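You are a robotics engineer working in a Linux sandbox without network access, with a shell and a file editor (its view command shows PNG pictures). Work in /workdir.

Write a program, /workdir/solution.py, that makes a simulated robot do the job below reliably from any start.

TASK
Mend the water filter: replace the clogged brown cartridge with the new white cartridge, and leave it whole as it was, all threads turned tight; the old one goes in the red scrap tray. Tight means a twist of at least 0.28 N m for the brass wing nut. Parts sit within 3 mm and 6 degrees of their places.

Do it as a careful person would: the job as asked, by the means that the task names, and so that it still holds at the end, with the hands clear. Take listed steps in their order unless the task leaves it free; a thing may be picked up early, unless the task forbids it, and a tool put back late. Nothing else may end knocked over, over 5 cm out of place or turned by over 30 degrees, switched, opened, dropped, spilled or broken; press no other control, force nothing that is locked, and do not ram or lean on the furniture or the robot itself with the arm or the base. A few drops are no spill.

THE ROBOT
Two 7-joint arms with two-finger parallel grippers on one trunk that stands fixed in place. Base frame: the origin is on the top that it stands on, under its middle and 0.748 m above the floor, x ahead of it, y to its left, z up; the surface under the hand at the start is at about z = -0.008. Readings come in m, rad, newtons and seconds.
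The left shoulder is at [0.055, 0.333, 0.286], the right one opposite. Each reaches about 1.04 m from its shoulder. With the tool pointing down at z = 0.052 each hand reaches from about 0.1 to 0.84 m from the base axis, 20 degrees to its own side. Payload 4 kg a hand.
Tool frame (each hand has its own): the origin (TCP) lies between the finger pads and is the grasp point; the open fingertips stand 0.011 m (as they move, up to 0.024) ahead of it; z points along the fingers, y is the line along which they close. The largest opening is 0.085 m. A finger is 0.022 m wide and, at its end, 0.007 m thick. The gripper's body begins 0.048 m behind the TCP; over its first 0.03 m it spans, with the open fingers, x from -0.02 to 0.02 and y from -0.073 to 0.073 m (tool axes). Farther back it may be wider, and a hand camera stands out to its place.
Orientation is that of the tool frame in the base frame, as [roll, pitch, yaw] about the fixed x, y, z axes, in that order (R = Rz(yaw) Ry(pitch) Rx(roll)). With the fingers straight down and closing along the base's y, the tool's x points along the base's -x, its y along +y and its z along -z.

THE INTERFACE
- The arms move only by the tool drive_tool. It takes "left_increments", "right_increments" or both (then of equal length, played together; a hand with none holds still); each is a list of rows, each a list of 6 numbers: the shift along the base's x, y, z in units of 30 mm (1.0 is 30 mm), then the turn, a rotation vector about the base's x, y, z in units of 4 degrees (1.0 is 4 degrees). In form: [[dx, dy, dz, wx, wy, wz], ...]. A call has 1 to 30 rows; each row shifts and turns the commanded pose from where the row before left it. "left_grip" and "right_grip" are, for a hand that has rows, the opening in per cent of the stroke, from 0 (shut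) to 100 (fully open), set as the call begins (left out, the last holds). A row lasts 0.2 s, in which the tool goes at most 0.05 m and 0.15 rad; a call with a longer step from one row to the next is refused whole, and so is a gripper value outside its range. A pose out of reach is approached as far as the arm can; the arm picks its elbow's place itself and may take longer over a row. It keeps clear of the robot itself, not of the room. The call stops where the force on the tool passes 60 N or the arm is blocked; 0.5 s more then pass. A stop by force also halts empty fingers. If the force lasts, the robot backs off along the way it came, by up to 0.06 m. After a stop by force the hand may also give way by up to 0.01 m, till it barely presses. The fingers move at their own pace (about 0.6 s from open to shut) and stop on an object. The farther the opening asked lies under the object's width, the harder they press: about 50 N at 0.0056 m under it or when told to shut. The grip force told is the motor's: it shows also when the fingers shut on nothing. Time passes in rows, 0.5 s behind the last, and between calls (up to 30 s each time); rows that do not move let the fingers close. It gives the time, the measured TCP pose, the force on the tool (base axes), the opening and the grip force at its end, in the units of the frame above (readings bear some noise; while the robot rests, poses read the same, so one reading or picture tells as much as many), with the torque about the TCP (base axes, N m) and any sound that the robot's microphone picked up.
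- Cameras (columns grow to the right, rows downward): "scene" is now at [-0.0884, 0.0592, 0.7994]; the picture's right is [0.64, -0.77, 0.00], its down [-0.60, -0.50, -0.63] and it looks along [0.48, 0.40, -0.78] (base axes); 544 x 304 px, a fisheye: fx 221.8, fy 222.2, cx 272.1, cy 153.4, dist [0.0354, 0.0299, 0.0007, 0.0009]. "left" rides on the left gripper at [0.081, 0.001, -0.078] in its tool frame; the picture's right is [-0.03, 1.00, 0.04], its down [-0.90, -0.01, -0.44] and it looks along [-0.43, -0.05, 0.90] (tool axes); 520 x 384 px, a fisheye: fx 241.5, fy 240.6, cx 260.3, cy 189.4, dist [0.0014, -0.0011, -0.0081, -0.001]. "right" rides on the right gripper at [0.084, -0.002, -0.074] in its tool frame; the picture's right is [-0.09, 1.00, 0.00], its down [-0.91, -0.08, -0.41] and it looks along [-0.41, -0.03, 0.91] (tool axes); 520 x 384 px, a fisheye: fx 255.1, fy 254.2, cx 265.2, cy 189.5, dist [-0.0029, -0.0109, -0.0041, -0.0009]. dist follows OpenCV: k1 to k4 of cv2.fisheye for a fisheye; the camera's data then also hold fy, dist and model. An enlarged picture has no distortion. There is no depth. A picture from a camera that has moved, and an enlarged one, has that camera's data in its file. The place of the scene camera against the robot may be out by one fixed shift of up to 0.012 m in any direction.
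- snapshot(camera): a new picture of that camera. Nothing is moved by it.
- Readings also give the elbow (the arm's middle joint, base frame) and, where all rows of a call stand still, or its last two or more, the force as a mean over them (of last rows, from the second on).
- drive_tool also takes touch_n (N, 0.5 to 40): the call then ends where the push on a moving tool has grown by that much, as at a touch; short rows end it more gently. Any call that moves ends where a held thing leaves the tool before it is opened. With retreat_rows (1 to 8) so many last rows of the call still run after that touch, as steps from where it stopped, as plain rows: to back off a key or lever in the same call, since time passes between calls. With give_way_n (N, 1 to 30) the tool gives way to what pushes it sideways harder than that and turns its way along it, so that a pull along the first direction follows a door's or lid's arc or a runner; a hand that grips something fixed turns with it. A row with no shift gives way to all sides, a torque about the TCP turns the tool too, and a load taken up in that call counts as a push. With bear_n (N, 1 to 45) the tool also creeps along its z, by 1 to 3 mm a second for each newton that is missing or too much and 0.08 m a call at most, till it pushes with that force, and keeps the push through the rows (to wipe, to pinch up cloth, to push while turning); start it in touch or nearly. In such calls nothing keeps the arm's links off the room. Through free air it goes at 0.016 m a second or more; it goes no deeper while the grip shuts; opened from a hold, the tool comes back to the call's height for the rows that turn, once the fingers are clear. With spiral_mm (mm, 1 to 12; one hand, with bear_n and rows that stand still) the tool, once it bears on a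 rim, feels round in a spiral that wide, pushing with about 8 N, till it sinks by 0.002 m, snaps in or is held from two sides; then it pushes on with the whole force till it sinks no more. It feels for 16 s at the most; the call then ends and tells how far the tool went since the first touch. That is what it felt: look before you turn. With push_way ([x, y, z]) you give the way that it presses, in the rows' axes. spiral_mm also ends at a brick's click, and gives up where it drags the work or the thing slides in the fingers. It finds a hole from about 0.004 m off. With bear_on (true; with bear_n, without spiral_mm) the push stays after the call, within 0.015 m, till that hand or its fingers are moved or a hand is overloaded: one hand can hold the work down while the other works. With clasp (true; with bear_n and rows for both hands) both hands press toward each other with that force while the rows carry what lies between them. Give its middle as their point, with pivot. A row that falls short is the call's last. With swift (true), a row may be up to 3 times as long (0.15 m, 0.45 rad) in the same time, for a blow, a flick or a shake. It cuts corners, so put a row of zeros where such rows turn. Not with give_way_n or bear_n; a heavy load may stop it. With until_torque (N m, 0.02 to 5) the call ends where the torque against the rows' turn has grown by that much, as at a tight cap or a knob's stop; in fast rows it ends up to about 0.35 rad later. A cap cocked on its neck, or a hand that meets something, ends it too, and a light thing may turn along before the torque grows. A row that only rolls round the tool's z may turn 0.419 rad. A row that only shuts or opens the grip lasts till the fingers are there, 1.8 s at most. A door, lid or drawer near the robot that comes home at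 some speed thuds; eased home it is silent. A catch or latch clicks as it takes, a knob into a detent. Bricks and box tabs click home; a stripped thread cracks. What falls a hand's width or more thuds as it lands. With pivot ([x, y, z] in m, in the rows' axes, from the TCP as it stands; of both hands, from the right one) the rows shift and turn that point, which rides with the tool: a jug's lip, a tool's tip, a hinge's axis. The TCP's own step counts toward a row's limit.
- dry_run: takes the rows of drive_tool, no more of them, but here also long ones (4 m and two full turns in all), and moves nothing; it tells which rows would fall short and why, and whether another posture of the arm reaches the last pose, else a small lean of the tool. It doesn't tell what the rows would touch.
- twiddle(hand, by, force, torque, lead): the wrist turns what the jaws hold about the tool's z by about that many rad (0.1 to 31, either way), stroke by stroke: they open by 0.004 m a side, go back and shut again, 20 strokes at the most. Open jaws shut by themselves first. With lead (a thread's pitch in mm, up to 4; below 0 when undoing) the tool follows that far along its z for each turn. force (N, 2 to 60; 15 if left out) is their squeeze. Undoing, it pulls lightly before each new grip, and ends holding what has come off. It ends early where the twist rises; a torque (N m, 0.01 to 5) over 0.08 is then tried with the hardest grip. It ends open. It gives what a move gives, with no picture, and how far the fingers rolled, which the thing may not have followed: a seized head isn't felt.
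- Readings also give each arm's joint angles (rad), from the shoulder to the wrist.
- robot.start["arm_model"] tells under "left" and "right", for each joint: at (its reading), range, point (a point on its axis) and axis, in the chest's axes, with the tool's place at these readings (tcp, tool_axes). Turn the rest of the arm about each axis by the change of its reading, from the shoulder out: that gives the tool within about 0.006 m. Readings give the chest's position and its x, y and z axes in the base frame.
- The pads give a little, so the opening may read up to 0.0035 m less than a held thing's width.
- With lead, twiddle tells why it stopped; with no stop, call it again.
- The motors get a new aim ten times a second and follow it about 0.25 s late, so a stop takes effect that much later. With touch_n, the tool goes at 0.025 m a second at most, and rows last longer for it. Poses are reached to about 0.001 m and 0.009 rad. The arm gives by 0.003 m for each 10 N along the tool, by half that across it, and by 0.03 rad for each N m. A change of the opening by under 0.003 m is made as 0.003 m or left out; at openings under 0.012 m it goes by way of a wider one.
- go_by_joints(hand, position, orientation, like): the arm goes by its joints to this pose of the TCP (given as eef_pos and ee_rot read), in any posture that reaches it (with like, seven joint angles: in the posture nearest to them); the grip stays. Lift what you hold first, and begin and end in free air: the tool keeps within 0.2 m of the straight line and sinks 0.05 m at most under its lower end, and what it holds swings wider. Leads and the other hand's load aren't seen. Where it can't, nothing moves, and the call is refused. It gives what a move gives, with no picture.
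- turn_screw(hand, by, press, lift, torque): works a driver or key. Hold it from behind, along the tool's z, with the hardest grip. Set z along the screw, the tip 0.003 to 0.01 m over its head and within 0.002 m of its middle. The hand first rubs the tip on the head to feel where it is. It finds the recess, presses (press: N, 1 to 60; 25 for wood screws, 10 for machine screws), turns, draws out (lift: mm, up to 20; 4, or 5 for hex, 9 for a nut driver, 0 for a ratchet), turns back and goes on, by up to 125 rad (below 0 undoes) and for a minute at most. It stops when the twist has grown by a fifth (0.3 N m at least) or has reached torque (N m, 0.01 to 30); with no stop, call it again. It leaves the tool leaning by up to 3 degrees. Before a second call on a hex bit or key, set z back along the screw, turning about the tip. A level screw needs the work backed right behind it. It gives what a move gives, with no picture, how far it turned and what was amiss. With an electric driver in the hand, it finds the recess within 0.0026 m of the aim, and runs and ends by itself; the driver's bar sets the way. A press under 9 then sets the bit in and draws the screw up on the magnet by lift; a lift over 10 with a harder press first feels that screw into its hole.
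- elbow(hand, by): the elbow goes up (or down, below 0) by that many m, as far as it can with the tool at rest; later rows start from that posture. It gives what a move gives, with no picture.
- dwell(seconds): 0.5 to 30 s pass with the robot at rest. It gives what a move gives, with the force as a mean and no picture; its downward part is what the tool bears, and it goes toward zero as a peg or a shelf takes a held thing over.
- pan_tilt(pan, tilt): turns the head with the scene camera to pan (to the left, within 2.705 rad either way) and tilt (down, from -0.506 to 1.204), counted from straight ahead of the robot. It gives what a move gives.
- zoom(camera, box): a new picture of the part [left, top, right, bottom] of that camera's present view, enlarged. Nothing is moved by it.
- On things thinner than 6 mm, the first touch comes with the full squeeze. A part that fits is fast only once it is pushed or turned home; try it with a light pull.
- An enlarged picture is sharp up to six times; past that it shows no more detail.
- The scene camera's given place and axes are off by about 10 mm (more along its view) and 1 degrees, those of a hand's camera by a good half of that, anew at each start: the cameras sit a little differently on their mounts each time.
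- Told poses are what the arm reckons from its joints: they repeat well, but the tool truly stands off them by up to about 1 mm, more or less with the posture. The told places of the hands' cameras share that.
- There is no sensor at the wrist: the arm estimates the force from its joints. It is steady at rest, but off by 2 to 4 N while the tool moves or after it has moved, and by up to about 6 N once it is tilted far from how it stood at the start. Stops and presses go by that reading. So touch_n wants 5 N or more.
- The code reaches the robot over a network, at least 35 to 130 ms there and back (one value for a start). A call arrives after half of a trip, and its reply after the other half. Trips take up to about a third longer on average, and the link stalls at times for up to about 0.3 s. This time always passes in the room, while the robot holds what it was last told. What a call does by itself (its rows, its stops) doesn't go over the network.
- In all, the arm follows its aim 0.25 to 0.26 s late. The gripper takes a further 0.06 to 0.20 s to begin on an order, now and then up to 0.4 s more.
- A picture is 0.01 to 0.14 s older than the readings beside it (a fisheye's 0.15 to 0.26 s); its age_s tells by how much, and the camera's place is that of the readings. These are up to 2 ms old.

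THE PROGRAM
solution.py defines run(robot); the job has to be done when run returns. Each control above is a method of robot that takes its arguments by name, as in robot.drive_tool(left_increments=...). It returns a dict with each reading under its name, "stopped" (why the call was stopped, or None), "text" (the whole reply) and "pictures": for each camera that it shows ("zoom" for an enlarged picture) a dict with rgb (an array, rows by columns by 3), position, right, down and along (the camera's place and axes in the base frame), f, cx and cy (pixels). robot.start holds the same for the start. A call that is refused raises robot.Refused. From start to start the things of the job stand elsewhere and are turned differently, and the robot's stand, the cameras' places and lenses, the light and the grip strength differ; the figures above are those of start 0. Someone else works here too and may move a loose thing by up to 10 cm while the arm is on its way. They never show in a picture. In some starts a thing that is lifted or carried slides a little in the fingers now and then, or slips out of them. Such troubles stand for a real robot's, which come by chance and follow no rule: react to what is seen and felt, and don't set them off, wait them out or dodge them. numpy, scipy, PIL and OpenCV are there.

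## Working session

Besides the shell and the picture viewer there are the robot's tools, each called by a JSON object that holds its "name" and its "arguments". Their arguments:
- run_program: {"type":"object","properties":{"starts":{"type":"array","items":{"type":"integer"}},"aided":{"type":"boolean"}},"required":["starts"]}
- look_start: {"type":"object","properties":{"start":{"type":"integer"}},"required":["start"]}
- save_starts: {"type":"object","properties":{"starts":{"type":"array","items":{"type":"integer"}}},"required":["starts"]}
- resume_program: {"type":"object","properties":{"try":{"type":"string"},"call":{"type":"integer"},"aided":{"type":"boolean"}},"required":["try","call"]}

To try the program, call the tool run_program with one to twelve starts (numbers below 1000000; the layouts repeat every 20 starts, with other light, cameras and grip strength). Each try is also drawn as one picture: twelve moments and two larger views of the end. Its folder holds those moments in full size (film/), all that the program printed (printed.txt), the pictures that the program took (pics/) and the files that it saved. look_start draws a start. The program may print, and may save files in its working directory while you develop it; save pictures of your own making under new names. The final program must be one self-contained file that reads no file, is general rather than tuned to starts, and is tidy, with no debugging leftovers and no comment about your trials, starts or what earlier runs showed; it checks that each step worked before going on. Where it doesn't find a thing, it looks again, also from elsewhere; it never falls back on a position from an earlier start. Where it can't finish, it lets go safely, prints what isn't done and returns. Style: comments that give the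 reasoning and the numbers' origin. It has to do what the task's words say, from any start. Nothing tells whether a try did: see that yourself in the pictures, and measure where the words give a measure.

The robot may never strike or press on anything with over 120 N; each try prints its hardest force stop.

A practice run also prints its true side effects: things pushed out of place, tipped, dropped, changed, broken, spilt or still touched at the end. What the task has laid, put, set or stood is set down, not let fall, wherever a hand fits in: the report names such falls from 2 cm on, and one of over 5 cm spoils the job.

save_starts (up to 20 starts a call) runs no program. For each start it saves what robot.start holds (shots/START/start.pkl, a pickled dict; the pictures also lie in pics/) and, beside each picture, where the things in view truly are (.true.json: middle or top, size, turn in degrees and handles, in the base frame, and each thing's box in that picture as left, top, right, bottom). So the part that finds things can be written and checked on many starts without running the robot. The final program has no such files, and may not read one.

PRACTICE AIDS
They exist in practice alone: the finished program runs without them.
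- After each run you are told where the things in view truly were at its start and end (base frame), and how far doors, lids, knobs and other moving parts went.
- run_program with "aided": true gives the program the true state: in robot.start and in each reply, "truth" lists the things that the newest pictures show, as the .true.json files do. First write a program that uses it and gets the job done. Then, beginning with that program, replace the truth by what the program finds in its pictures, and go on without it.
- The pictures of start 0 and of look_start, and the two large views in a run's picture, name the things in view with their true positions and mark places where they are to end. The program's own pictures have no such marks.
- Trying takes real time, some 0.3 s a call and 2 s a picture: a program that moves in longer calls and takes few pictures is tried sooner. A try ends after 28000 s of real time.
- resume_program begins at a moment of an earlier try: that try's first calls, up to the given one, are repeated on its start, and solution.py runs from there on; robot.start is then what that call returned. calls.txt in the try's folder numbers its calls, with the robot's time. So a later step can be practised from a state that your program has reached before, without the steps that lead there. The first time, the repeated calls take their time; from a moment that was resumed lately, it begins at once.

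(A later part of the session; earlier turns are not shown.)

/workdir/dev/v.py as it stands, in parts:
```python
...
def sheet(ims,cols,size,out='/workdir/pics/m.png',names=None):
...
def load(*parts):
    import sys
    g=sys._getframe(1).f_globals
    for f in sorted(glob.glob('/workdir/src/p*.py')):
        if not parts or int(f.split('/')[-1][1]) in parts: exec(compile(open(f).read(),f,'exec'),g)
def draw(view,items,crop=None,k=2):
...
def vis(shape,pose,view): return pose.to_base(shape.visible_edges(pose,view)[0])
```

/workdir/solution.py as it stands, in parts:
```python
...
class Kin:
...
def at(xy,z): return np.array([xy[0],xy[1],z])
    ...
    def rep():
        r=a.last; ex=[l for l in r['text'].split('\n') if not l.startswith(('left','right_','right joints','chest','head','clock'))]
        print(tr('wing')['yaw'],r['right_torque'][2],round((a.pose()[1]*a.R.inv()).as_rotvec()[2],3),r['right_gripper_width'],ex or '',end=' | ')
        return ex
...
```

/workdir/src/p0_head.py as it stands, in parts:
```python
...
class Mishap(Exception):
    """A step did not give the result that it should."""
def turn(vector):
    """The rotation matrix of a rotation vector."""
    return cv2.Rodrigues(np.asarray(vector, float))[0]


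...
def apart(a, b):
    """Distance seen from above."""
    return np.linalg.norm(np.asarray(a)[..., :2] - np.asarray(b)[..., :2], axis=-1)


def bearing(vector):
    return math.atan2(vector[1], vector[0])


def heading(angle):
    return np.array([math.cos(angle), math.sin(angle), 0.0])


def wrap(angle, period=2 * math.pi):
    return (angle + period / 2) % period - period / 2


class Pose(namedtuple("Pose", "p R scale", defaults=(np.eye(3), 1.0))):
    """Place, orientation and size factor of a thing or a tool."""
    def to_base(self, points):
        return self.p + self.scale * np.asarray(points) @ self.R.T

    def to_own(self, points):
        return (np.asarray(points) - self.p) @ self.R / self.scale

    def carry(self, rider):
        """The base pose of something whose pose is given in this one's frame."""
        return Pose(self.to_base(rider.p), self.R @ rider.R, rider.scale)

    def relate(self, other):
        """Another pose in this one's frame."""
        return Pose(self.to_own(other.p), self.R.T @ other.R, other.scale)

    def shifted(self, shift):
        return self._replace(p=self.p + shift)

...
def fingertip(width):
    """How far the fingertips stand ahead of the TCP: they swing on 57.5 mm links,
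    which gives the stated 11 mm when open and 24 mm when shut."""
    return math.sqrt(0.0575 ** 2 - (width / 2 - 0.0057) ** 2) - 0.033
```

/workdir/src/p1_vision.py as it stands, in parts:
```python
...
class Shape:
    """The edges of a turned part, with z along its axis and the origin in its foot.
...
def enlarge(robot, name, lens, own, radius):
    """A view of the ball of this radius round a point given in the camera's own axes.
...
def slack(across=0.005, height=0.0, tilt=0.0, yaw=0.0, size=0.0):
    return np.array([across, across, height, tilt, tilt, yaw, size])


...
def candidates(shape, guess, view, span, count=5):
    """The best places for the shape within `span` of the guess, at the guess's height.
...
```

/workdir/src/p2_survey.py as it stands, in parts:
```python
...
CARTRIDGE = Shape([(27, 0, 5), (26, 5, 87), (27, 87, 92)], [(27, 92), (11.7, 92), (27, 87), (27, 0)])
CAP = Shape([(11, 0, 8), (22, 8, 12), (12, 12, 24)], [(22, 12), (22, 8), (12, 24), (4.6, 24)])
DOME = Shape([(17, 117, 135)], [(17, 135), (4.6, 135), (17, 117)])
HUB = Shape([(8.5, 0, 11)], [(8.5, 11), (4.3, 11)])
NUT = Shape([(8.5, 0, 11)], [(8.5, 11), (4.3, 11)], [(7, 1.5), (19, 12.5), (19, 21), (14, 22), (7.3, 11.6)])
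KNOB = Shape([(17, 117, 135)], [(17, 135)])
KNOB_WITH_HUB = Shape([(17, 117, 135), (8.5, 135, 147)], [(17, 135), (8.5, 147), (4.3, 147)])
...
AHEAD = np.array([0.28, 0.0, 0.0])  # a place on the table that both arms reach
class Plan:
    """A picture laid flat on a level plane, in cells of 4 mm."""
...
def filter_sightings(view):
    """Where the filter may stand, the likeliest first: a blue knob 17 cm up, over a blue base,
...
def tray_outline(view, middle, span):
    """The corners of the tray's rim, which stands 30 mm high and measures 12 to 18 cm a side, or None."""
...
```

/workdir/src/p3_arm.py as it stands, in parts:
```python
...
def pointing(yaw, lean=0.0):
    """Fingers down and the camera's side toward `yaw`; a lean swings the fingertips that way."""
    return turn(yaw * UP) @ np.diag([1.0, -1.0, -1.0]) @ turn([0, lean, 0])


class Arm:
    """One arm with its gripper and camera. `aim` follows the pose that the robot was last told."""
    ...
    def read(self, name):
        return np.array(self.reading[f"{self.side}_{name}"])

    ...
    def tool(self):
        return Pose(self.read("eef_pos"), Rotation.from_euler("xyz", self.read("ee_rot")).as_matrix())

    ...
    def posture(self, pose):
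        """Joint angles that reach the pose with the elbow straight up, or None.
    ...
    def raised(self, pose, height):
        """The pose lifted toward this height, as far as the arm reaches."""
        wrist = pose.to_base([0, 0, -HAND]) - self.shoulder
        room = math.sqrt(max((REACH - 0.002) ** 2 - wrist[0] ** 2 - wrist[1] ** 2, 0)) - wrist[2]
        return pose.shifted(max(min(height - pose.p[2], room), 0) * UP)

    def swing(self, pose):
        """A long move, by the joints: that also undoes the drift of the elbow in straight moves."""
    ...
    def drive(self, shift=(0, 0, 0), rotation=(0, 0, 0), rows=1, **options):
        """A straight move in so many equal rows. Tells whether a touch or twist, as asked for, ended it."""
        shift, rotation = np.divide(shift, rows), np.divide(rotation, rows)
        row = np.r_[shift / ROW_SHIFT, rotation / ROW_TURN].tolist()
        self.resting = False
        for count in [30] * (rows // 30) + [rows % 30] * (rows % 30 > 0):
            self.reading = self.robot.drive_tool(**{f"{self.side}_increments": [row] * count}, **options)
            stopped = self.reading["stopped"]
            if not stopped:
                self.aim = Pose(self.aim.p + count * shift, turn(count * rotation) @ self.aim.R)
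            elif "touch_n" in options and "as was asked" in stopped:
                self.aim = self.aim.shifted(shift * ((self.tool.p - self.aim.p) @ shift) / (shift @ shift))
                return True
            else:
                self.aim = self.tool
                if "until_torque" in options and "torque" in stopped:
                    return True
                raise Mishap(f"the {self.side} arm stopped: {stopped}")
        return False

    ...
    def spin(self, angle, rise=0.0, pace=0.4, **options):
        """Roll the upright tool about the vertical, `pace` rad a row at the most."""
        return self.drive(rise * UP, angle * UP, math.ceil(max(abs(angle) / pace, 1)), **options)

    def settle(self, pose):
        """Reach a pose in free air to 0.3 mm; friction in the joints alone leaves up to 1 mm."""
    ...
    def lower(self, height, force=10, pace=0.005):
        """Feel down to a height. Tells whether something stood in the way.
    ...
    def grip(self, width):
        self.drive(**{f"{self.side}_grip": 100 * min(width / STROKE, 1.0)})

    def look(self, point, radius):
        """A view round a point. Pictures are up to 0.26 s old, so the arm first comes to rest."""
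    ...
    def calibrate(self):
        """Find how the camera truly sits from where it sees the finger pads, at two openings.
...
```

```bash
cd /workdir && python - <<'E'
s=open('/workdir/src/p3_arm.py').read()
s=s.replace('''elif "touch_n" in options and "as was asked" in stopped:''','''elif "force on the tool changed" in self.reading["text"]:''').replace('''if "until_torque" in options and "torque" in stopped:''','''if "torque grew" in self.reading["text"]:''')
open('/workdir/src/p3_arm.py','w').write(s)
E
cat > src/p4_job.py <<'E'
# ---------------------------------------------------------------- the job

FILTER, TABLE, TRAY, IN_HAND = "on the filter", "on the table", "in the tray", "in the hand"
ROD_TOP = 0.193  # above the table, at size 1
PITCH = 0.00125  # of the M8 rod
# The hub grips best 22.5 degrees off the wings. With the hand that far ahead in
# the way that it turns, the wings bear on the fingers as soon as the hub slips.
LEAD = math.pi / 8
SURE = 0.6  # share of a part's edges that must be found; on other things they reach about 0.5


class Part:
    """A loose part. Lengths are given in mm at size 1, heights from its foot:

    grip: the width where it is held; floor: what the fingertips must stay above;
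    seat: its foot above the table when fitted; entry: where the rod's tip has to find its hole;
    leans: the tool's leans that suit it, the best first."""

    def __init__(self, name, shape, place, leans, **lengths):
        self.name, self.shape, self.place, self.leans = name, shape, place, leans
        self.lengths, self.pose = lengths, None

    def size(self, name):
        return self.lengths[name] / 1000 * self.pose.scale

    @property
    def top(self):
        return self.pose.to_base(self.lengths["height"] / 1000 * UP)

    @property
    def hold(self):
        """The TCP's height over the foot in the grip."""
        return self.size("floor") + 0.002 + fingertip(self.size("grip"))


def recognise(shape, guess, view, span, freedom=slack(0.005, 0.002)):
    """The upright part near the guess that fits the view best, and the share of its edges found."""
    found = []
    for pose in candidates(HUB if shape is NUT else shape, guess, view, span):
        if shape is NUT:
            pose, _ = fit(HUB, pose, [view], freedom, (3, 2))
            turned = (pose._replace(R=turn(yaw * UP)) for yaw in np.linspace(0, math.pi, 18, endpoint=False))
            pose, _ = max((fit(NUT, trial, [view], slack(0, yaw=0.1), (3,)) for trial in turned), key=lambda f: f[1])
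        found.append(fit(shape, pose, [view], freedom + slack(0, yaw=0.1 * (shape is NUT)), (4, 2.5, 1.5, 1.5)))
    return max(found, key=lambda f: f[1])


class Job:
    def __init__(self, robot):
        self.robot = robot
        self.arms = [Arm(robot, side) for side in ("left", "right")]
        self.arm = None  # the one at work; the other waits, raised
        self.facing = bearing(sum(arm.tool.p for arm in self.arms))
        # The rod stands 56 mm out of a cartridge and the palm is 48 mm behind the TCP,
        # so a hand has to lean for a good hold on one.
        cartridge = dict(height=92, radius=27, grip=54, floor=55, seat=45, entry=0)
        self.old = Part("old cartridge", CARTRIDGE, FILTER, (0.6, 0.8), **cartridge)
        self.new = Part("new cartridge", CARTRIDGE, TABLE, (0.6, 0.8), **cartridge)
        self.cap = Part("cap", CAP, FILTER, (0,), height=24, radius=22, grip=24, floor=12, seat=129, entry=0)
        self.dome = Part("dome", DOME, FILTER, (0, 0.3), height=135, radius=41, grip=34, floor=117, seat=45, entry=113)
        self.nut = Part("wing nut", NUT, FILTER, (0,), height=22, radius=19, grip=16.5, floor=0, seat=180, entry=0)
        self.parts = [self.nut, self.dome, self.cap, self.old, self.new]
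        self.base = None  # the filter's axis at the table's height, with its size factor
        self.tray = None  # corners of its rim
        self.bare = self.walls = None  # places on the table that are free; borders of what else stands there
        self.held = self.in_hand = None  # the part in the hand and its pose in the tool frame

    @property
    def table(self):
        return self.base.p[2]

    # ------------------------------------------------------------ room to move

    def posts(self, skip=None):
        """All that a hand must keep clear of, as upright cylinders: x, y, radius, top."""
        posts = [(*self.base.p[:2], 0.085, 0.04), (*self.base.p[:2], 0.05, 0.06), (-0.01, 0.0, 0.06, 1.0)]  # mast
        posts += [(*arm.shoulder[:2], 0.05, 0.35 if arm is self.arm else 1.0) for arm in self.arms]
        if skip is not FILTER:
            posts.append((*self.base.p[:2], 0.005, 0.21))
        posts += [(*part.top[:2], part.size("radius"), part.top[2]) for part in self.parts
                  if part.pose and part is not skip and part.place not in (IN_HAND, skip)]
        if self.tray is not None:
            posts += [(*(a + share * (b - a))[:2], 0.02, 0.035) for a, b in zip(self.tray, np.roll(self.tray, 1, axis=0))
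                      for share in (0, 0.25, 0.5, 0.75)]
        return np.vstack([posts, self.walls])

    def stance(self, arm, point, lean, yaws=None, ahead=0.0, skip=None, up_to=0.0):
        """The best tool pose with the TCP `ahead` m short of a point, as (cost, pose), or None.

        The arm must also reach from there straight up to the height `up_to`."""
        # Balls round the open fingers, the palm, the wrist and the camera: x, y, z, radius in the tool frame.
        balls = np.array([(0, side * y, z, radius) for side in (1, -1) for y, z, radius in
                          ((0.045, 0.005, 0.013), (0.052, -0.025, 0.02), (0.05, -0.065, 0.026))]
                         + [(0, 0, -z, 0.048) for z in (0.115, 0.17, 0.22, 0.27, 0.31)] + [(0.082, 0, -0.09, 0.032)])
        posts, options = self.posts(skip), []
        for yaw in yaws or bearing(point - arm.shoulder) + np.linspace(-2.4, 2.4, 25):
            pose = Pose(point - ahead * heading(yaw), pointing(yaw, lean))
            low, high = arm.posture(pose), arm.posture(pose._replace(p=at(pose.p, max(up_to, pose.p[2]))))
            if low is None or high is None:
                continue
            middles = pose.to_base(balls[:, :3])[:, None]
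            gaps = np.hypot(np.maximum(apart(middles, posts) - posts[:, 2], 0), np.maximum(middles[..., 2] - posts[:, 3], 0))
            room = (gaps - balls[:, 3:]).min()
            # First comes room, up to 35 mm; then a wrist and an elbow near the middle of their ranges.
            strain = 0.3 * abs(low[6]) + 0.5 * abs(low[4]) + 2 * max(0.5 - low[5], 0) + 2 * max(0.9 - high[3], 0)
            options.append((150 * max(0.035 - room, 0) + strain, pose))
        return min(options, key=lambda option: option[0], default=None)

    def pose_for(self, *args, **options):
        stance = self.stance(self.arm, *args, **options)
        if stance is None:
            raise Mishap(f"a place is out of the {self.arm.side} arm's reach")
        return stance[1]

    def carry_height(self):
        """The TCP's height at which the fingers, or what they hold, pass 3 cm over the rod."""
        return self.table + ROD_TOP * self.base.scale + 0.03 + (self.held.hold if self.held else 0.045)

    def rise(self):
        high = self.arm.raised(self.arm.aim, self.carry_height())
        if high.p[2] > self.arm.aim.p[2] + 0.002:
            self.arm.move(high)

    def travel(self, pose):
        """Up, and over everything to a place above the pose."""
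        self.rise()
        self.arm.swing(self.arm.raised(pose, self.carry_height()))

    def raise_arm(self, arm):
        """Upright over its base, out of the way of the other arm and of the head's view."""
        arm.swing(Pose(arm.shoulder + 0.4 * heading(self.facing) + 0.5 * UP, pointing(self.facing, 0.85)))

    def use(self, arm):
        if arm is not self.arm and self.arm is not None:
            self.rise()
            self.raise_arm(self.arm)
        self.arm = arm

    # ------------------------------------------------------------ looking

    def overlook(self, place, lean=0.0):
        """A wide view of a place from the carrying height. The hand stays short of it,
        by more if it leans or is full, so as not to hide it."""
        ahead = (0.09 if self.held else 0.04) + 0.13 * lean
        self.travel(self.pose_for(at(place, self.table + 0.28), lean, ahead=ahead))
        if not self.arm.calibrated:
            self.arm.calibrate()
        return self.arm.look(at(place, self.table + 0.03), 0.17)

    def survey(self):
        """With the head: where the filter, the tray and the new cartridge roughly are, and where the table is free."""
        for arm in sorted(self.arms, key=lambda arm: -arm.tool.p[2]):
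            self.raise_arm(arm)
        self.robot.pan_tilt(pan=self.facing, tilt=1.0)
        self.robot.dwell(seconds=0.5)
        lens = self.robot.start["pictures"]["scene"]
        wide = enlarge(self.robot, "scene", lens, UP, 1.0)
        sightings = filter_sightings(wide)
        if not sightings:
            raise Mishap("the filter is not to be seen")
        self.base = Pose(sightings[0])
        self.tray = tray_outline(wide, self.base.p, 0.5)
        near = enlarge(self.robot, "scene", lens, wide.camera.to_own(self.base.p), 0.36)
        pose, share = recognise(CARTRIDGE, self.base, near, 0.36, slack(0.01, size=0.05))
        self.new.pose = pose
        plan = Plan(wide, AHEAD, 0.75)
        bare = plan.bare()
        self.bare = plan.places[::4, ::4][bare[::4, ::4]]
        # Whatever is neither table nor a known thing counts as a wall as high as the leaflet.
        known = [(self.base.p, 0.11, 0.04), (self.base.p, 0.07, 0.2), (self.tray.mean(axis=0), 0.125, 0.0),
                 (self.new.pose.p, 0.05, 0.1), (np.zeros(3), 0.1, 0.0)] + [(arm.shoulder, 0.1, 0.4) for arm in self.arms]
        for place, radius, top in known:
            for height in np.linspace(0, top, 8):
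                bare |= apart(plan.places + (wide.eye - plan.places) * height / wide.eye[2], place) < radius
        other = cv2.morphologyEx((~bare).astype(np.uint8), cv2.MORPH_OPEN, np.ones((9, 9)))
        border = np.vstack([c[::4, 0] for c in cv2.findContours(other, cv2.RETR_LIST, cv2.CHAIN_APPROX_NONE)[0]])
        self.walls = np.c_[plan.places[border[:, 1], border[:, 0], :2], np.tile([0.005, 0.25], (len(border), 1))]

    def measure_filter(self):
        """With a hand camera from three sides: the filter's axis, height and size, and how the nut sits."""
        self.use(min(self.arms, key=lambda arm: abs(apart(arm.shoulder, self.base.p) - 0.45)))
        arm, seat = self.arm, self.dome.lengths["seat"] / 1000
        self.overlook(self.base.p)
        guess = self.base.shifted(seat * UP)
        view = arm.look(guess.to_base(0.135 * UP), 0.07)
        dome, share = max((recognise(KNOB_WITH_HUB, guess.shifted(lift * UP), view, 0.06, slack(0.005, 0.01))
                           for lift in np.linspace(-0.035, 0.025, 7)), key=lambda f: f[1])
        if share < 0.45:
            raise Mishap("the filter is not where it seemed to be")
        knob, views = dome.to_base(0.135 * UP), []
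        arm.move(Pose(knob + 0.075 * UP, pointing(bearing(knob - arm.shoulder))))
        for angle in (1.6, -3.2, 1.6):
            arm.spin(angle)
            views.append(arm.look(knob, 0.03))
        # With the origin in the knob's top, a change of size doesn't move it.
        knob, _ = fit(KNOB_TOP, Pose(knob), views, slack(0.01, 0.01, size=0.05), (30, 20, 12, 8, 5, 3, 2, 1.5))
        nut, _ = recognise(NUT, knob.shifted(0.001 * UP), views[-1], 0.003)
        self.nut.pose, share = fit(NUT, nut, views, slack(0.002, 0.002, yaw=0.1))
        if share < SURE:
            raise Mishap("the wing nut is not to be made out")
        self.base = knob.shifted(-self.nut.size("seat") * UP)
        for part in (self.dome, self.cap, self.old):
            part.pose = self.base.shifted(part.lengths["seat"] / 1000 * knob.scale * UP)
        self.new.pose = self.base._replace(p=at(self.new.pose.p, self.table))

    def update(self, view):
        """Someone may have moved things by up to 10 cm: look for all that should be in this view."""
        seen = []
        for part in self.parts:
            if part.place == TABLE and apart(part.pose.p, view.eye) < 0.3:
                pose, share = recognise(part.shape, part.pose, view, 0.13)
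                others = [other.pose.p for other in self.parts if other.shape is part.shape and other is not part]
                if share > SURE and all(apart(pose.p, place) > 0.05 for place in others + [self.base.p]):
                    part.pose = pose._replace(p=at(pose.p, self.table))
                    seen.append(part)
        return seen

    def sight(self, part, span=0.015):
        """Measure a standing part closely from where the hand is."""
        view = self.arm.look(part.top, part.size("radius") + span + 0.005)
        pose, share = recognise(part.shape, part.pose, view, span, slack(0.005, 0.003))
        if share < SURE:
            raise Mishap(f"the {part.name} is not where it was")
        part.pose = pose

    def check_hold(self):
        """Measure how the part sits in the fingers, as it may have slid."""
        part, arm = self.held, self.arm
        part.pose = arm.tool.carry(self.in_hand)
        view = arm.look(part.top, part.size("radius") + 0.015)
        yaw = 0.3 * (part is self.nut)
        guess = view.tool.carry(self.in_hand)
        pose, share = fit(part.shape, guess, [view], slack(0.003, 0.003, yaw=yaw), (12, 8, 5, 3, 2, 1.5))
        if share < 0.5:
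            raise Mishap(f"the {part.name} sits badly in the fingers")
        self.in_hand = view.tool.relate(pose)

    # ------------------------------------------------------------ taking

    def choose(self, part, goal):
        """The arm and the lean that suit both taking the part and leaving it at its goal, or None."""
        ends = [(part.pose.p, part.place)]
        if goal != TABLE:
            ends.append((self.base.p + part.size("seat") * UP if goal == FILTER else at(self.tray.mean(axis=0), self.table), goal))
        options = []
        for arm in self.arms:
            for rank, lean in enumerate(part.leans):
                stances = [self.stance(arm, foot + part.hold * UP, lean, **self.limits(part, place)) for foot, place in ends]
                if all(stances):
                    options.append((sum(cost for cost, _ in stances) + rank + (arm is not self.arm), arm, lean))
        return min(options, key=lambda option: option[0])[1:] if options else None

    def limits(self, part, place):
        """What a stance at this place may ignore, and how high the hand has to get over it."""
        clear = ROD_TOP * self.base.scale + 0.012 if place == FILTER else 0.06
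        return dict(skip=FILTER if place == FILTER else part, up_to=self.table + clear + part.hold)

    def take(self, part, goal):
        if part.place == TABLE:
            self.use(self.choose(part, goal)[0])
            if part not in self.update(self.overlook(part.pose.p)):
                raise Mishap(f"the {part.name} is not to be seen")
        arm, self.lean = self.choose(part, goal)
        self.use(arm)
        if not arm.calibrated:
            self.overlook(part.pose.p)

        def grasp(yaws):
            if part is self.nut:
                wings = bearing(part.pose.R[:, 0]) + (LEAD if part.place == FILTER else -LEAD)
                yaws = [yaws[0] + wrap(wings - yaws[0], math.pi)] if yaws else [wings, wings + math.pi]
            return self.pose_for(part.pose.p + part.hold * UP, self.lean, yaws, **self.limits(part, part.place))

        pose = grasp(None)
        self.travel(pose)
        arm.grip(part.size("grip") + 0.034)
        blocked = arm.lower(part.top[2] + 0.035)
        self.sight(part)
        pose = grasp([bearing(pose.R[:, 0])])
        arm.settle(pose._replace(p=at(pose.p, arm.aim.p[2] - 0.005)))
        if blocked or arm.lower(pose.p[2]):
            raise Mishap(f"something is in the way to the {part.name}")
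        self.close_on(part)
        self.held, self.in_hand = part, pose.relate(part.pose)
        if part is self.nut and part.place == FILTER:
            self.unscrew()
        part.place = IN_HAND
        arm.move(arm.aim.shifted(0.03 * UP), 0.005)

    def close_on(self, part):
        self.arm.grip(0)
        if not -0.0035 < self.arm.width - part.size("grip") < 0.002:
            raise Mishap(f"the fingers did not close on the {part.name} as they should")

    # ------------------------------------------------------------ leaving

    def parking_spot(self):
        """A bare place near the filter, in easy reach, with room for the open hand all round."""
        posts = self.posts()
        room = (apart(self.bare[:, None], posts) - posts[:, 2] + 0.04 * (posts[:, 3] < 0.045)).min(axis=1)
        room[apart(self.bare, self.tray.mean(axis=0)) < 0.12] = 0
        awkward = np.maximum(np.abs(apart(self.bare, self.arm.shoulder) - 0.46) - 0.09, 0)
        return self.bare[np.argmax(np.minimum(room, 0.12) - awkward - 0.1 * apart(self.bare, self.base.p))]

    def bring(self, foot, place):
        """Carry the part to above where its foot is to stand."""
        self.travel(self.pose_for(foot + self.held.hold * UP, self.lean, **self.limits(self.held, place)))

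    def line_up(self, foot):
        """Hold the part upright with its foot here. Returns the TCP's height over the foot."""
        self.check_hold()
        axis = self.arm.aim.R @ self.in_hand.R[:, 2]
        orientation = turn(np.cross(axis, UP)) @ self.arm.aim.R
        pose = Pose(foot - orientation @ self.in_hand.p, orientation)
        self.arm.settle(pose)
        return pose.p[2] - foot[2]

    def let_go(self, place):
        """Open, lift off and see that the part stands."""
        arm, part = self.arm, self.held
        part.pose, part.place, self.held = arm.tool.carry(self.in_hand), place, None
        part.pose = part.pose._replace(R=turn(bearing(part.pose.R[:, 0]) * UP))
        arm.grip(part.size("grip") + 0.034)
        arm.move(arm.aim._replace(p=at(arm.aim.p, part.top[2] + 0.035)), 0.01)
        self.sight(part)

    def set_down(self, goal):
        arm, part = self.arm, self.held
        if goal == TRAY:
            view = self.overlook(self.tray.mean(axis=0), self.lean)
            tray = tray_outline(view, at(self.tray.mean(axis=0), self.table), 0.25)
            if tray is None:
                raise Mishap("the tray is not to be seen")
            self.tray = tray
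            foot = at(tray.mean(axis=0), self.table + 0.004)
        else:
            self.update(self.overlook(self.parking_spot(), self.lean))
            foot = at(self.parking_spot(), self.table)
        self.bring(foot, goal)
        if arm.lower(foot[2] + part.hold + 0.04):
            raise Mishap(f"something stands where the {part.name} is to go")
        hang = self.line_up(foot + 0.035 * UP)
        arm.lower(foot[2] + hang + 0.005) or arm.lower(foot[2] + hang - 0.008, 6, 0.002)
        if abs(arm.tool.p[2] - hang - foot[2]) > 0.005:
            raise Mishap(f"the {part.name} found no footing")
        self.let_go(goal)

    def fit_on(self):
        """Slide the held part over the rod and down to its seat."""
        arm, part = self.arm, self.held
        seat, tip = self.table + part.size("seat"), self.table + ROD_TOP * self.base.scale
        # The nut only sinks as far as the thread's start, 5 mm under the rod's tip.
        rest = tip - 0.005 if part is self.nut else seat
        self.bring(at(self.base.p, seat), FILTER)
        hang = self.line_up(at(self.base.p, tip + 0.008))
        if part.size("entry"):
            entry = tip - part.size("entry")
            if arm.lower(entry + 0.012 + hang):
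                raise Mishap(f"the {part.name} caught on something")
            hang = self.line_up(at(self.base.p, entry + 0.008))
        for _ in range(3):
            arm.lower(rest + hang + 0.004, 10, 0.003) or arm.lower(rest + hang - 0.008, 10, 0.002)
            if arm.tool.p[2] - hang < rest + 0.0015:
                break
            arm.drive(rows=5, bear_n=12, spiral_mm=4)
            arm.aim = arm.tool
        else:
            raise Mishap(f"the {part.name} does not go down")
        if part is self.nut:
            self.screw_down(seat + hang)
        self.let_go(FILTER)
        if abs(part.pose.p[2] - seat) > 0.0025:
            raise Mishap(f"the {part.name} is not on its seat")

    # ------------------------------------------------------------ the thread

    def twist(self):
        """How far the upright hand is turned from the middle of its range."""
        return wrap(bearing(self.arm.aim.R[:, 0]) - bearing(self.base.p - self.arm.shoulder))

    def regrip(self, angle):
        """Open past the wings, go back by whole half turns and take the hub again."""
        self.arm.grip(0.05)
        self.arm.spin(angle)
        self.close_on(self.nut)

    def nut_is_free(self):
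        """Pull by 4 mm: a free nut follows, while on its thread it holds the arm back with about 12 N."""
        arm, before = self.arm, self.arm.aim.p[2]
        arm.drive(0.004 * UP, rows=2)
        free = arm.tool.p[2] - before > 0.0032
        if not free:
            arm.drive(-0.004 * UP, rows=2)
        return free

    def unscrew(self):
        stroke = math.pi - self.twist()
        for _ in range(14):
            self.arm.spin(stroke, PITCH * stroke / (2 * math.pi))
            if self.nut_is_free():
                return
            stroke = 2 * math.pi
            self.regrip(-stroke)
        raise Mishap("the wing nut does not come off")

    def screw_down(self, seated):
        arm = self.arm
        stroke = math.pi + self.twist()
        for _ in range(14):
            sink = min(PITCH * stroke / (2 * math.pi), max(arm.aim.p[2] - seated, 0))
            if arm.spin(-stroke, -sink, until_torque=0.45):
                return
            stroke = 2 * math.pi
            self.regrip(stroke)
        raise Mishap("the wing nut does not get tight")

    # ------------------------------------------------------------ all in order

    def move(self, part, goal):
        self.take(part, goal)
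        if goal == FILTER:
            self.fit_on()
        else:
            self.set_down(goal)

    def work(self):
        self.survey()
        self.measure_filter()
        for part, goal in [(self.nut, TABLE), (self.dome, TABLE), (self.cap, TABLE), (self.old, TRAY),
                           (self.new, FILTER), (self.cap, FILTER), (self.dome, FILTER), (self.nut, FILTER)]:
            self.move(part, goal)
        self.use(None)


def run(robot):
    Job(robot).work()
E
python - <<'E'
s=open('/workdir/src/p2_survey.py').read()
s=s.replace("KNOB = Shape([(17, 117, 135)], [(17, 135)])","KNOB_TOP = Shape([(17, -18, 0)], [(17, 0)])")
open('/workdir/src/p2_survey.py','w').write(s)
E
cat > dev/tail.py <<'E'


# ======================= dev logging (not in the final program)
import pickle, traceback, sys, time, functools
np.set_printoptions(precision=4, suppress=True, linewidth=200)
_real_run = run
DEV = dict(views=[], lines=[], truth={}, n=0, job=None, clock=0)
NAMES = {'old cartridge': 'clogged brown cartridge', 'new cartridge': 'white cartridge', 'cap': 'black sealing cap', 'dome': 'clear filter dome', 'wing nut': 'brass wing nut'}
def L(*a): DEV['lines'].append(f"{DEV['n']:4d} {DEV['clock']:6.1f} " + ' '.join(str(x) for x in a))
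def stack():
    f = sys._getframe(2); o = []
    while f:
        if f.f_code.co_name not in ('run', 'work', 'w', 'call', '<genexpr>', '<listcomp>', 'drive', '<module>') and f.f_globals is globals(): o.append(f.f_code.co_name)
        f = f.f_back
    return '/'.join(o[::-1])
class Spy:
    def __init__(s, r):
        s.r = r; s.start = r.start; s.Refused = r.Refused; s.note(r.start)
    def note(s, rep):
        for t in rep.get('truth', []):
            o = DEV['truth'].get(t['name']); DEV['truth'][t['name']] = t; j = DEV['job']
            if o and 'centre' in t and j and not (j.held and NAMES[j.held.name] == t['name']) and np.linalg.norm(np.subtract(t['centre'], o['centre'])) > .004:
                L('   MOVED', t['name'], o['centre'], '->', t['centre'], 'tilt', t.get('tilt'))
    def __getattr__(s, name):
        def call(**kw):
            try: rep = getattr(s.r, name)(**kw)
            except s.r.Refused as e: L('REFUSED', name, e); raise
            DEV['n'] += 1; DEV['clock'] = rep.get('clock', DEV['clock']); s.note(rep)
            h = kw.get('hand') or ('left' if 'left_increments' in kw else 'right' if 'right_increments' in kw else None)
            if h and h + '_eef_pos' in rep:
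                ex = [l for l in rep['text'].split('\n') if not l.startswith(('left_', 'right_', 'chest', 'head', 'clock', 'left joints', 'right joints'))]
                ex = ' '.join(ex).replace("the commanded pose now lies on the row's line, as far along as the tool got", '').replace('the force on the tool changed by as much as was asked', 'TOUCH')
                j = DEV['job']; t = j and j.held and DEV['truth'].get(NAMES[j.held.name]); tt = ''
                if t:
                    R = Rotation.from_euler('xyz', rep[h + '_ee_rot']).as_matrix()
                    tt = f"held{np.round((np.array(t['centre']) - rep[h + '_eef_pos']) @ R * 1000).astype(int)} tilt{t.get('tilt')} yaw{round(wrap(t['yaw'] - math.degrees(bearing(R[:, 0])), 180))}"
                L(stack(), h[0], np.round(np.array(rep[h + '_eef_pos']) * 1000, 1), 'F', np.round(rep[h + '_ft_force']).astype(int), 'T', rep[h + '_torque'][2], 'w', round(rep[h + '_gripper_width'] * 1000, 1), 'q', np.round(rep[h + '_joint angles'], 1), tt, ex, rep['stopped'] or '')
            return rep
        return call
def wrap_fn(name, after, owner=None):
    f = getattr(owner, name) if owner else globals()[name]
    def w(*a, **k):
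        r = f(*a, **k); after(r, *a, **k); return r
    setattr(owner, name, w) if owner else globals().__setitem__(name, w)
def shape_name(sh): return ([k for k, v in globals().items() if v is sh] or ['?'])[0]
def on_view(v, *a, **k):
    j = DEV['job']; v.dev = dict(n=DEV['n'], where=stack(), truth=dict(DEV['truth']), held=j.held and j.held.name, fits=[], parts={p.name: (p.place, p.pose and tuple(p.pose)) for p in j.parts}); DEV['views'].append(v)
wrap_fn('enlarge', on_view)
def on_fit(r, shape, guess, views, *a, **k):
    views = views if isinstance(views, list) else [views]
    if 'recognise' in stack() or shape_name(shape) == '?' and len(views) < 2: return
    for v in views: v.dev['fits'].append((shape_name(shape), tuple(r[0]), r[1], tuple(guess)))
    L('   FIT', stack().split('/')[-1], shape_name(shape), np.round(r[0].p * 1000, 1), 'd', np.round((r[0].p - guess.p) * 1000, 1), 'tilt', round(math.degrees(math.acos(min(1, r[0].R[2, 2]))), 1), 's', round(r[0].scale, 3), 'share', round(r[1], 2))
wrap_fn('fit', on_fit); wrap_fn('recognise', on_fit)
wrap_fn('__init__', lambda r, j, *a: DEV.update(job=j), Job)
_print = print
def print(*a): L('PRINT', *a); _print(DEV['n'], *a)
def run(robot):
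    try: _real_run(Spy(robot))
    except Exception: print(traceback.format_exc()[-500:])
    _print('end', DEV['n'], DEV['clock'])
    open('log.txt', 'w').write('\n'.join(DEV['lines']) + '\n')
    j = DEV['job']
    pickle.dump(dict(views=[dict(v.dev, focal=v.focal, centre=v.centre, camera=tuple(v.camera), tool=v.tool and tuple(v.tool), width=v.width) for v in DEV['views']],
                     base=j.base and tuple(j.base), tray=j.tray, walls=j.walls, bare=j.bare, truth=DEV['truth']), open('log.pkl', 'wb'))
E
cat > dev/build.sh <<'E'
#!/bin/bash
# build.sh [final] [extra files]
cd /workdir; cat src/p*.py > solution.py
[ "$1" = final ] || cat dev/tail.py "$@" >> solution.py
python -m py_compile solution.py && wc -l solution.py
E
chmod +x dev/build.sh; dev/build.sh
```

```text
1070 solution.py
```

{"name": "run_program", "arguments": {"starts": [101,102,111], "aided": true}}

```text
start 101: the program ran to its end; ended at 40 s after 25 calls; force stops 0; side effects: none; picture: runs/015_start101/film.png
truly, at the start (base frame, m): white cartridge middle [0.292, -0.2, 0.037], turned -159.0 degrees; black sealing cap middle [0.299, -0.041, 0.131], turned -91.0 degrees; clear filter dome middle [0.299, -0.041, 0.102], turned -91.0 degrees; brass wing nut middle [0.299, -0.041, 0.18], turned -91.0 degrees; clogged brown cartridge middle [0.299, -0.041, 0.081], turned -91.0 degrees; bore scrap top [0.297, 0.209, -0.004], turned -87.0 degrees; leaflet middle [0.579, -0.007, 0.124], turned -105.0 degrees; red scrap tray middle [0.297, 0.209, 0.007], turned -87.0 degrees
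truly, at the end (base frame, m): white cartridge middle [0.292, -0.2, 0.037], turned -159.0 degrees; black sealing cap middle [0.299, -0.041, 0.131], turned -91.0 degrees; clear filter dome middle [0.299, -0.041, 0.102], turned -91.0 degrees; brass wing nut middle [0.299, -0.041, 0.18], turned -91.0 degrees; clogged brown cartridge middle [0.299, -0.041, 0.081], turned -91.0 degrees; bore scrap top [0.297, 0.209, -0.004], turned -87.0 degrees; leaflet middle [0.579, -0.007, 0.124], turned -105.0 degrees; red scrap tray middle [0.297, 0.209, 0.007], turned -87.0 degrees
25 Traceback (most recent call last):
  File "solution.py", line 1064, in run
    try: _real_run(Spy(robot))
         ~~~~~~~~~^^^^^^^^^^^^
  File "solution.py", line 1005, in run
    Job(robot).work()
    ~~~~~~~~~~~~~~~^^
  File "solution.py", line 997, in work
    self.measure_filter()
    ~~~~~~~~~~~~~~~~~~~^^
  File "solution.py", line 769, in measure_filter
    raise Mishap("the wing nut is not to be made out")
<run_path>.Mishap: the wing nut is not to be made out

end 25 39.4

start 102: the program ran to its end; ended at 28 s after 13 calls; force stops 0; side effects: none; picture: runs/015_start102/film.png
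truly, at the start (base frame, m): white cartridge middle [0.285, -0.23, 0.039], turned -70.0 degrees; black sealing cap middle [0.289, -0.019, 0.14], turned -87.0 degrees; clear filter dome middle [0.289, -0.019, 0.11], turned -87.0 degrees; brass wing nut middle [0.289, -0.019, 0.195], turned -61.0 degrees; clogged brown cartridge middle [0.289, -0.019, 0.087], turned -87.0 degrees; bore scrap top [0.292, 0.235, -0.006], turned -80.0 degrees; leaflet middle [0.504, 0.001, 0.127], turned -95.0 degrees; red scrap tray middle [0.292, 0.235, 0.006], turned -80.0 degrees
truly, at the end (base frame, m): white cartridge middle [0.285, -0.23, 0.039], turned -70.0 degrees; black sealing cap middle [0.289, -0.019, 0.14], turned -87.0 degrees; clear filter dome middle [0.289, -0.019, 0.11], turned -87.0 degrees; brass wing nut middle [0.289, -0.019, 0.195], turned -61.0 degrees; clogged brown cartridge middle [0.289, -0.019, 0.087], turned -87.0 degrees; bore scrap top [0.292, 0.235, -0.006], turned -80.0 degrees; leaflet middle [0.504, 0.001, 0.127], turned -95.0 degrees; red scrap tray middle [0.292, 0.235, 0.006], turned -80.0 degrees
13 ion.py", line 1058, in on_fit
    L('   FIT', stack().split('/')[-1], shape_name(shape), np.round(r[0].p * 1000, 1), 'd', np.round((r[0].p - guess.p) * 1000, 1), 'tilt', round(math.degrees(math.acos(min(1, r[0].R[2, 2]))), 1), 's', round(r[0].scale, 3), 'share', round(r[1], 2))
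                                                                                                                                                               ~~~~~~~~~^^^^^^^^^^^^^^^^^^^^^^
ValueError: math domain error

end 13 27.5

start 111: the program ran to its end; ended at 39 s after 25 calls; force stops 0; side effects: none; picture: runs/015_start111/film.png
truly, at the start (base frame, m): white cartridge middle [0.426, -0.011, 0.043], turned -75.0 degrees; black sealing cap middle [0.573, 0.0, 0.14], turned -179.0 degrees; clear filter dome middle [0.573, 0.0, 0.111], turned -179.0 degrees; brass wing nut middle [0.573, 0.0, 0.191], turned -17.0 degrees; clogged brown cartridge middle [0.573, 0.0, 0.089], turned -179.0 degrees; bore scrap top [0.844, 0.028, 0.0], turned 172.0 degrees; leaflet middle [0.534, -0.294, 0.138], turned -180.0 degrees
truly, at the end (base frame, m): white cartridge middle [0.426, -0.011, 0.043], turned -75.0 degrees; black sealing cap middle [0.573, 0.0, 0.14], turned -179.0 degrees; clear filter dome middle [0.573, 0.0, 0.111], turned -179.0 degrees; brass wing nut middle [0.573, 0.0, 0.191], turned -17.0 degrees; clogged brown cartridge middle [0.573, 0.0, 0.089], turned -179.0 degrees; bore scrap top [0.844, 0.028, 0.0], turned 172.0 degrees; leaflet middle [0.534, -0.294, 0.138], turned -180.0 degrees; red scrap tray middle [0.844, 0.028, 0.01], turned 172.0 degrees
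25 Traceback (most recent call last):
  File "solution.py", line 1064, in run
    try: _real_run(Spy(robot))
         ~~~~~~~~~^^^^^^^^^^^^
  File "solution.py", line 1005, in run
    Job(robot).work()
    ~~~~~~~~~~~~~~~^^
  File "solution.py", line 997, in work
    self.measure_filter()
    ~~~~~~~~~~~~~~~~~~~^^
  File "solution.py", line 769, in measure_filter
    raise Mishap("the wing nut is not to be made out")
<run_path>.Mishap: the wing nut is not to be made out

end 25 38.4
```

```bash
cd /workdir && sed -i 's/math.acos(min(1, r\[0\].R\[2, 2\]))/math.acos(np.clip(r[0].R[2, 2], -1, 1))/; s/print(traceback.format_exc()\[-500:\])/L(traceback.format_exc()); print(traceback.format_exc()[-150:])/' dev/tail.py; cat runs/015_start101/log.txt runs/015_start111/log.txt | grep -v '^ *File\|^    [a-zJ~]' | cut -c1-200
cat >> dev/v.py <<'E'
def runviews(run,g):
    """views of a run logged by tail.py; g = globals() with the program loaded"""
    L=pickle.load(open(f'/workdir/runs/{run}/log.pkl','rb')); out=[]
    class Lazy(g['View']):
        def __init__(s): pass
        @property
        def rgb(s):
            if s._rgb is None: s._rgb=np.asarray(Image.open(f'/workdir/runs/{run}/pics/{s.n:03d}_zoom.png').convert('RGB'),np.float32)
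            return s._rgb
    for d in L['views']:
        v=Lazy(); v._rgb=None; v.__dict__.update(d); v.camera=g['Pose'](*d['camera']); v.tool=d['tool'] and g['Pose'](*d['tool']); v.run=run; out.append(v)
    return L,out
def runs(pat): return [f.split('/')[-2] for f in sorted(glob.glob(f'/workdir/runs/{pat}/log.txt'),key=lambda f:[int(x) for x in re.findall(r'\d+',f)])]
E
cat > dev/fits.py <<'E'
# fits.py runpattern [regex on where/shape | n-n] [cols] [size] [crop]: overlays of logged fits
from v import *
import sys
load(0,1,2)
a=sys.argv[1:]+[None]*5; ims=[];n=[]
for run in runs(a[0]):
    L,vs=runviews(run,globals())
    for v in vs:
        fs=[f for f in v.fits if f[0]!='?']
        tag=f"{run[4:].replace('start','')} n{v.n} {v.where} {v.held} "+' '.join(f'{f[0]}:{f[2]:.2f}' for f in fs)
        if a[1] and not re.search(a[1],tag): continue
        it=[vis(globals()[f[0]],Pose(*f[1]),v) for f in fs]
        ims.append(draw(v,it or [np.zeros((0,3))],float(a[4] or 0))); n.append(tag.replace('move/','').replace('/look','').replace('None',''))
print(len(ims)); sheet(ims,int(a[2] or 5),int(a[3] or 380),names=n)
E
cd dev; python fits.py '015_start1[01]1' measure 6 320
```

```text
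   1    8.2 survey/raise_arm/swing r [ 460.2 -332.5  785.7] F [-1 -3 -1] T 0.25 w 85.1 q [ 0.   0.1  0.   0.4 -0.   1.9  0. ]   
   2   16.1 survey/raise_arm/swing l [459.7 327.4 785.7] F [-1  0  1] T 0.02 w 85.1 q [-0.1  0.1 -0.1  0.3  0.   1.9  0. ]   
   6   18.4    FIT survey CARTRIDGE [ 267.5 -196.5    0. ] d [   3.5 -156.5    0. ] tilt 0.0 s 0.978 share 0.87
   7   23.6 measure_filter/overlook/travel/swing l [244.   -5.3 279.9] F [0 1 0] T 0.09 w 85.1 q [ 1.   0.2 -0.   1.7  0.   1.2 -0. ]   
   8   24.7 measure_filter/overlook/calibrate/grip l [244.2  -5.2 279.9] F [0 1 0] T 0.09 w 50.6 q [ 1.   0.2 -0.   1.7  0.   1.2 -0. ]   
   9   25.5 measure_filter/overlook/calibrate/look l [244.2  -5.2 279.9] F [0 1 0] T 0.09 w 50.6 q [ 1.   0.2 -0.   1.7  0.   1.2 -0. ]   
  11   26.7 measure_filter/overlook/calibrate/grip l [244.2  -5.2 279.9] F [0 1 0] T 0.08 w 85.1 q [ 1.   0.2 -0.   1.7  0.   1.2 -0. ]   
  12   27.4 measure_filter/overlook/calibrate/look l [244.2  -5.2 279.9] F [0 1 0] T 0.09 w 85.1 q [ 1.   0.2 -0.   1.7  0.   1.2 -0. ]   
  13   27.4    FIT calibrate ? [244.2  -1.  276.2] d [ 0.1 -0.2  0.3] tilt 179.1 s 1.0 share 0.95
  15   27.4    FIT measure_filter KNOB_WITH_HUB [300.5 -41.7  31.3] d [36.5 -1.7 21.3] tilt 0.0 s 1.0 share 0.89
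  15   27.4    FIT measure_filter KNOB_WITH_HUB [300.5 -41.7  31.4] d [36.5 -1.7 11.4] tilt 0.0 s 1.0 share 0.89
  15   27.4    FIT measure_filter KNOB_WITH_HUB [300.5 -41.7  31.4] d [36.5 -1.7  1.4] tilt 0.0 s 1.0 share 0.89
  15   27.4    FIT measure_filter KNOB_WITH_HUB [300.5 -41.7  31.4] d [36.5 -1.7 -8.6] tilt 0.0 s 1.0 share 0.89
  15   27.4    FIT measure_filter KNOB_WITH_HUB [298.2 -45.4  47.1] d [34.2 -5.4 -2.9] tilt 0.0 s 1.0 share 0.37
  15   27.4    FIT measure_filter KNOB_WITH_HUB [301.  -46.5  61.4] d [37.  -6.5  1.4] tilt 0.0 s 1.0 share 0.26
  15   27.4    FIT measure_filter KNOB_WITH_HUB [295.8 -57.3  78.1] d [ 31.8 -17.3   8.1] tilt 0.0 s 1.0 share 0.45
  16   30.5 measure_filter/move l [301.1 -41.8 241.1] F [-1 -1  1] T 0.03 w 85.1 q [ 1.   0.4 -0.   1.6  0.   1.2  0. ]   
  17   32.4 measure_filter/spin l [299.8 -41.9 242.1] F [-2  0  2] T 0.15 w 85.1 q [ 1.8  0.6  1.3  1.6 -0.6  1.3 -1. ]   
  18   33.1 measure_filter/look l [300.2 -41.6 242.1] F [-2  0  2] T 0.16 w 85.1 q [ 1.8  0.6  1.3  1.6 -0.6  1.3 -1. ]   
  20   36.2 measure_filter/spin l [301.4 -41.8 241.3] F [-1  0  2] T -0.03 w 85.1 q [ 0.3  0.7 -1.2  1.6  0.7  1.3  1. ]   
  21   36.9 measure_filter/look l [300.9 -42.  241.4] F [-1  0  2] T -0.04 w 85.1 q [ 0.3  0.7 -1.2  1.6  0.7  1.3  1. ]   
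  23   38.7 measure_filter/spin l [301.  -42.  241.9] F [-1  0  2] T -0.02 w 85.1 q [ 1.   0.4  0.   1.6 -0.   1.2  0. ]   
  24   39.4 measure_filter/look l [301.2 -42.2 241.5] F [-1 -1  2] T -0.02 w 85.1 q [ 1.   0.4  0.   1.6 -0.   1.2  0. ]   
  25   39.4    FIT measure_filter KNOB_TOP [299.8 -41.2 167.8] d [-0.8  0.5  1.4] tilt 0.0 s 0.988 share 0.82
  25   39.4    FIT measure_filter NUT [299.5 -40.7 167. ] d [-0.2  0.5 -1.8] tilt 0.0 s 0.988 share 0.62
  25   39.4    FIT measure_filter NUT [299.7 -41.2 168.1] d [ 0.2 -0.4  1. ] tilt 0.0 s 0.988 share 0.55
  25   39.4 PRINT Traceback (most recent call last):
         ~~~~~~~~~^^^^^^^^^^^^
<run_path>.Mishap: the wing nut is not to be made out

   1    8.0 survey/raise_arm/swing r [ 459.  -301.2  785.9] F [-2  0  0] T 0.41 w 85.0 q [ 0.2  0.1  0.2  0.4 -0.1  1.9  0. ]   
   2   16.1 survey/raise_arm/swing l [458.5 357.9 785.9] F [ 0 -3  1] T 0.34 w 85.0 q [-0.2  0.1 -0.1  0.4  0.   1.9 -0. ]   
   6   18.6    FIT survey CARTRIDGE [425.2 -26.6   0. ] d [-150.8  -14.6    0. ] tilt 0.0 s 1.022 share 0.9
   7   22.0 measure_filter/overlook/travel/swing r [541.4 -32.  280.1] F [1 0 1] T 0.05 w 85.0 q [ 0.5  0.6 -0.   1.   0.   1.5 -0. ]   
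   8   23.2 measure_filter/overlook/calibrate/grip r [541.7 -33.6 280.1] F [1 1 0] T 0.04 w 50.3 q [ 0.5  0.6 -0.   1.   0.   1.5 -0. ]   
   9   24.0 measure_filter/overlook/calibrate/look r [541.7 -33.6 280. ] F [1 1 0] T 0.02 w 50.3 q [ 0.5  0.6 -0.   1.   0.   1.5 -0. ]   
  11   25.3 measure_filter/overlook/calibrate/grip r [541.6 -33.5 280. ] F [1 1 0] T 0.03 w 85.0 q [ 0.5  0.6 -0.   1.   0.   1.5 -0. ]   
  12   26.0 measure_filter/overlook/calibrate/look r [541.6 -33.6 280. ] F [1 1 0] T 0.03 w 85.0 q [ 0.5  0.6 -0.   1.   0.   1.5 -0. ]   
  13   26.0    FIT calibrate ? [542.2 -32.8 293.1] d [ 0.1 -0.1  0.1] tilt 179.1 s 1.0 share 0.91
  15   26.0    FIT measure_filter KNOB_WITH_HUB [566.6   0.4  15. ] d [-9.4 12.4  5. ] tilt 0.0 s 1.0 share 0.32
  15   26.0    FIT measure_filter KNOB_WITH_HUB [568.5  -0.   18.9] d [-7.5 12.  -1.1] tilt 0.0 s 1.0 share 0.28
  15   26.0    FIT measure_filter KNOB_WITH_HUB [572.5   0.   46. ] d [-3.5 12.  16. ] tilt 0.0 s 1.0 share 0.86
  15   26.0    FIT measure_filter KNOB_WITH_HUB [572.5   0.   46. ] d [-3.5 12.   6. ] tilt 0.0 s 1.0 share 0.86
  15   26.0    FIT measure_filter KNOB_WITH_HUB [572.5   0.   46. ] d [-3.5 12.  -4. ] tilt 0.0 s 1.0 share 0.86
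  15   26.0    FIT measure_filter KNOB_WITH_HUB [574.    0.7  50.5] d [-2.  12.7 -9.5] tilt 0.0 s 1.0 share 0.4
  15   26.0    FIT measure_filter KNOB_WITH_HUB [578.2   0.2  64.9] d [ 2.2 12.2 -5.1] tilt 0.0 s 1.0 share 0.26
  16   28.8 measure_filter/move r [572.8   0.4 256.4] F [ 1 -1  0] T 0.0 w 85.0 q [ 0.6  0.8 -0.   0.8  0.   1.5 -0. ]   
  17   30.8 measure_filter/spin r [573.   -0.5 255.8] F [ 1 -1  0] T -0.03 w 85.0 q [ 0.3  0.9 -0.9  0.8  0.7  1.6  1.3]   
  18   31.6 measure_filter/look r [572.9  -0.3 255.4] F [ 1 -1  0] T 0.0 w 85.0 q [ 0.3  0.9 -0.9  0.8  0.7  1.6  1.3]   
  20   35.0 measure_filter/spin r [572.6  -0.1 255.9] F [0 1 1] T 0.12 w 85.0 q [ 0.9  0.8  0.8  0.9 -0.6  1.6 -1.3]   
  21   35.8 measure_filter/look r [572.5   0.  256.1] F [0 1 1] T 0.11 w 85.0 q [ 0.9  0.8  0.8  0.9 -0.6  1.6 -1.3]   
  23   37.6 measure_filter/spin r [573.3  -0.7 256.6] F [0 0 1] T 0.01 w 85.0 q [ 0.4  0.8 -0.4  0.8  0.3  1.5 -0.1]   
  24   38.4 measure_filter/look r [572.6   0.1 256.1] F [1 0 2] T -0.01 w 85.0 q [ 0.4  0.8 -0.4  0.8  0.3  1.5 -0.1]   
  25   38.4    FIT measure_filter KNOB_TOP [572.    0.2 179. ] d [-0.5  0.1 -2. ] tilt 0.0 s 1.009 share 0.6
  25   38.4    FIT measure_filter NUT [571.9   0.1 179.2] d [-0.2 -0.1 -0.8] tilt 0.0 s 1.009 share 0.53
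  25   38.4    FIT measure_filter NUT [572.1   0.3 179.5] d [0.2 0.3 0.3] tilt 0.0 s 1.009 share 0.4
  25   38.4 PRINT Traceback (most recent call last):
         ~~~~~~~~~^^^^^^^^^^^^
<run_path>.Mishap: the wing nut is not to be made out
Traceback (most recent call last):
  File "/workdir/dev/fits.py", line 13, in <module>
    ims.append(draw(v,it or [np.zeros((0,3))],float(a[4] or 0))); n.append(tag.replace('move/','').replace('/look','').replace('None',''))
               ~~~~^^^^^^^^^^^^^^^^^^^^^^^^^^^^^^^^^^^^^^^^^^^^
  File "/workdir/dev/v.py", line 22, in draw
    im=cv2.resize(np.clip(view.rgb,0,255).astype(np.uint8),None,fx=k,fy=k,interpolation=cv2.INTER_CUBIC); allp=[]
                          ^^^^^^^^
  File "/workdir/dev/v.py", line 39, in rgb
    if s._rgb is None: s._rgb=np.asarray(Image.open(f'/workdir/runs/{run}/pics/{s.n:03d}_zoom.png').convert('RGB'),np.float32)
                                         ~~~~~~~~~~^^^^^^^^^^^^^^^^^^^^^^^^^^^^^^^^^^^^^^^^^^^^^^^^
FileNotFoundError: [Errno 2] No such file or directory: '/workdir/runs/015_start101/pics/010_zoom.png'
```

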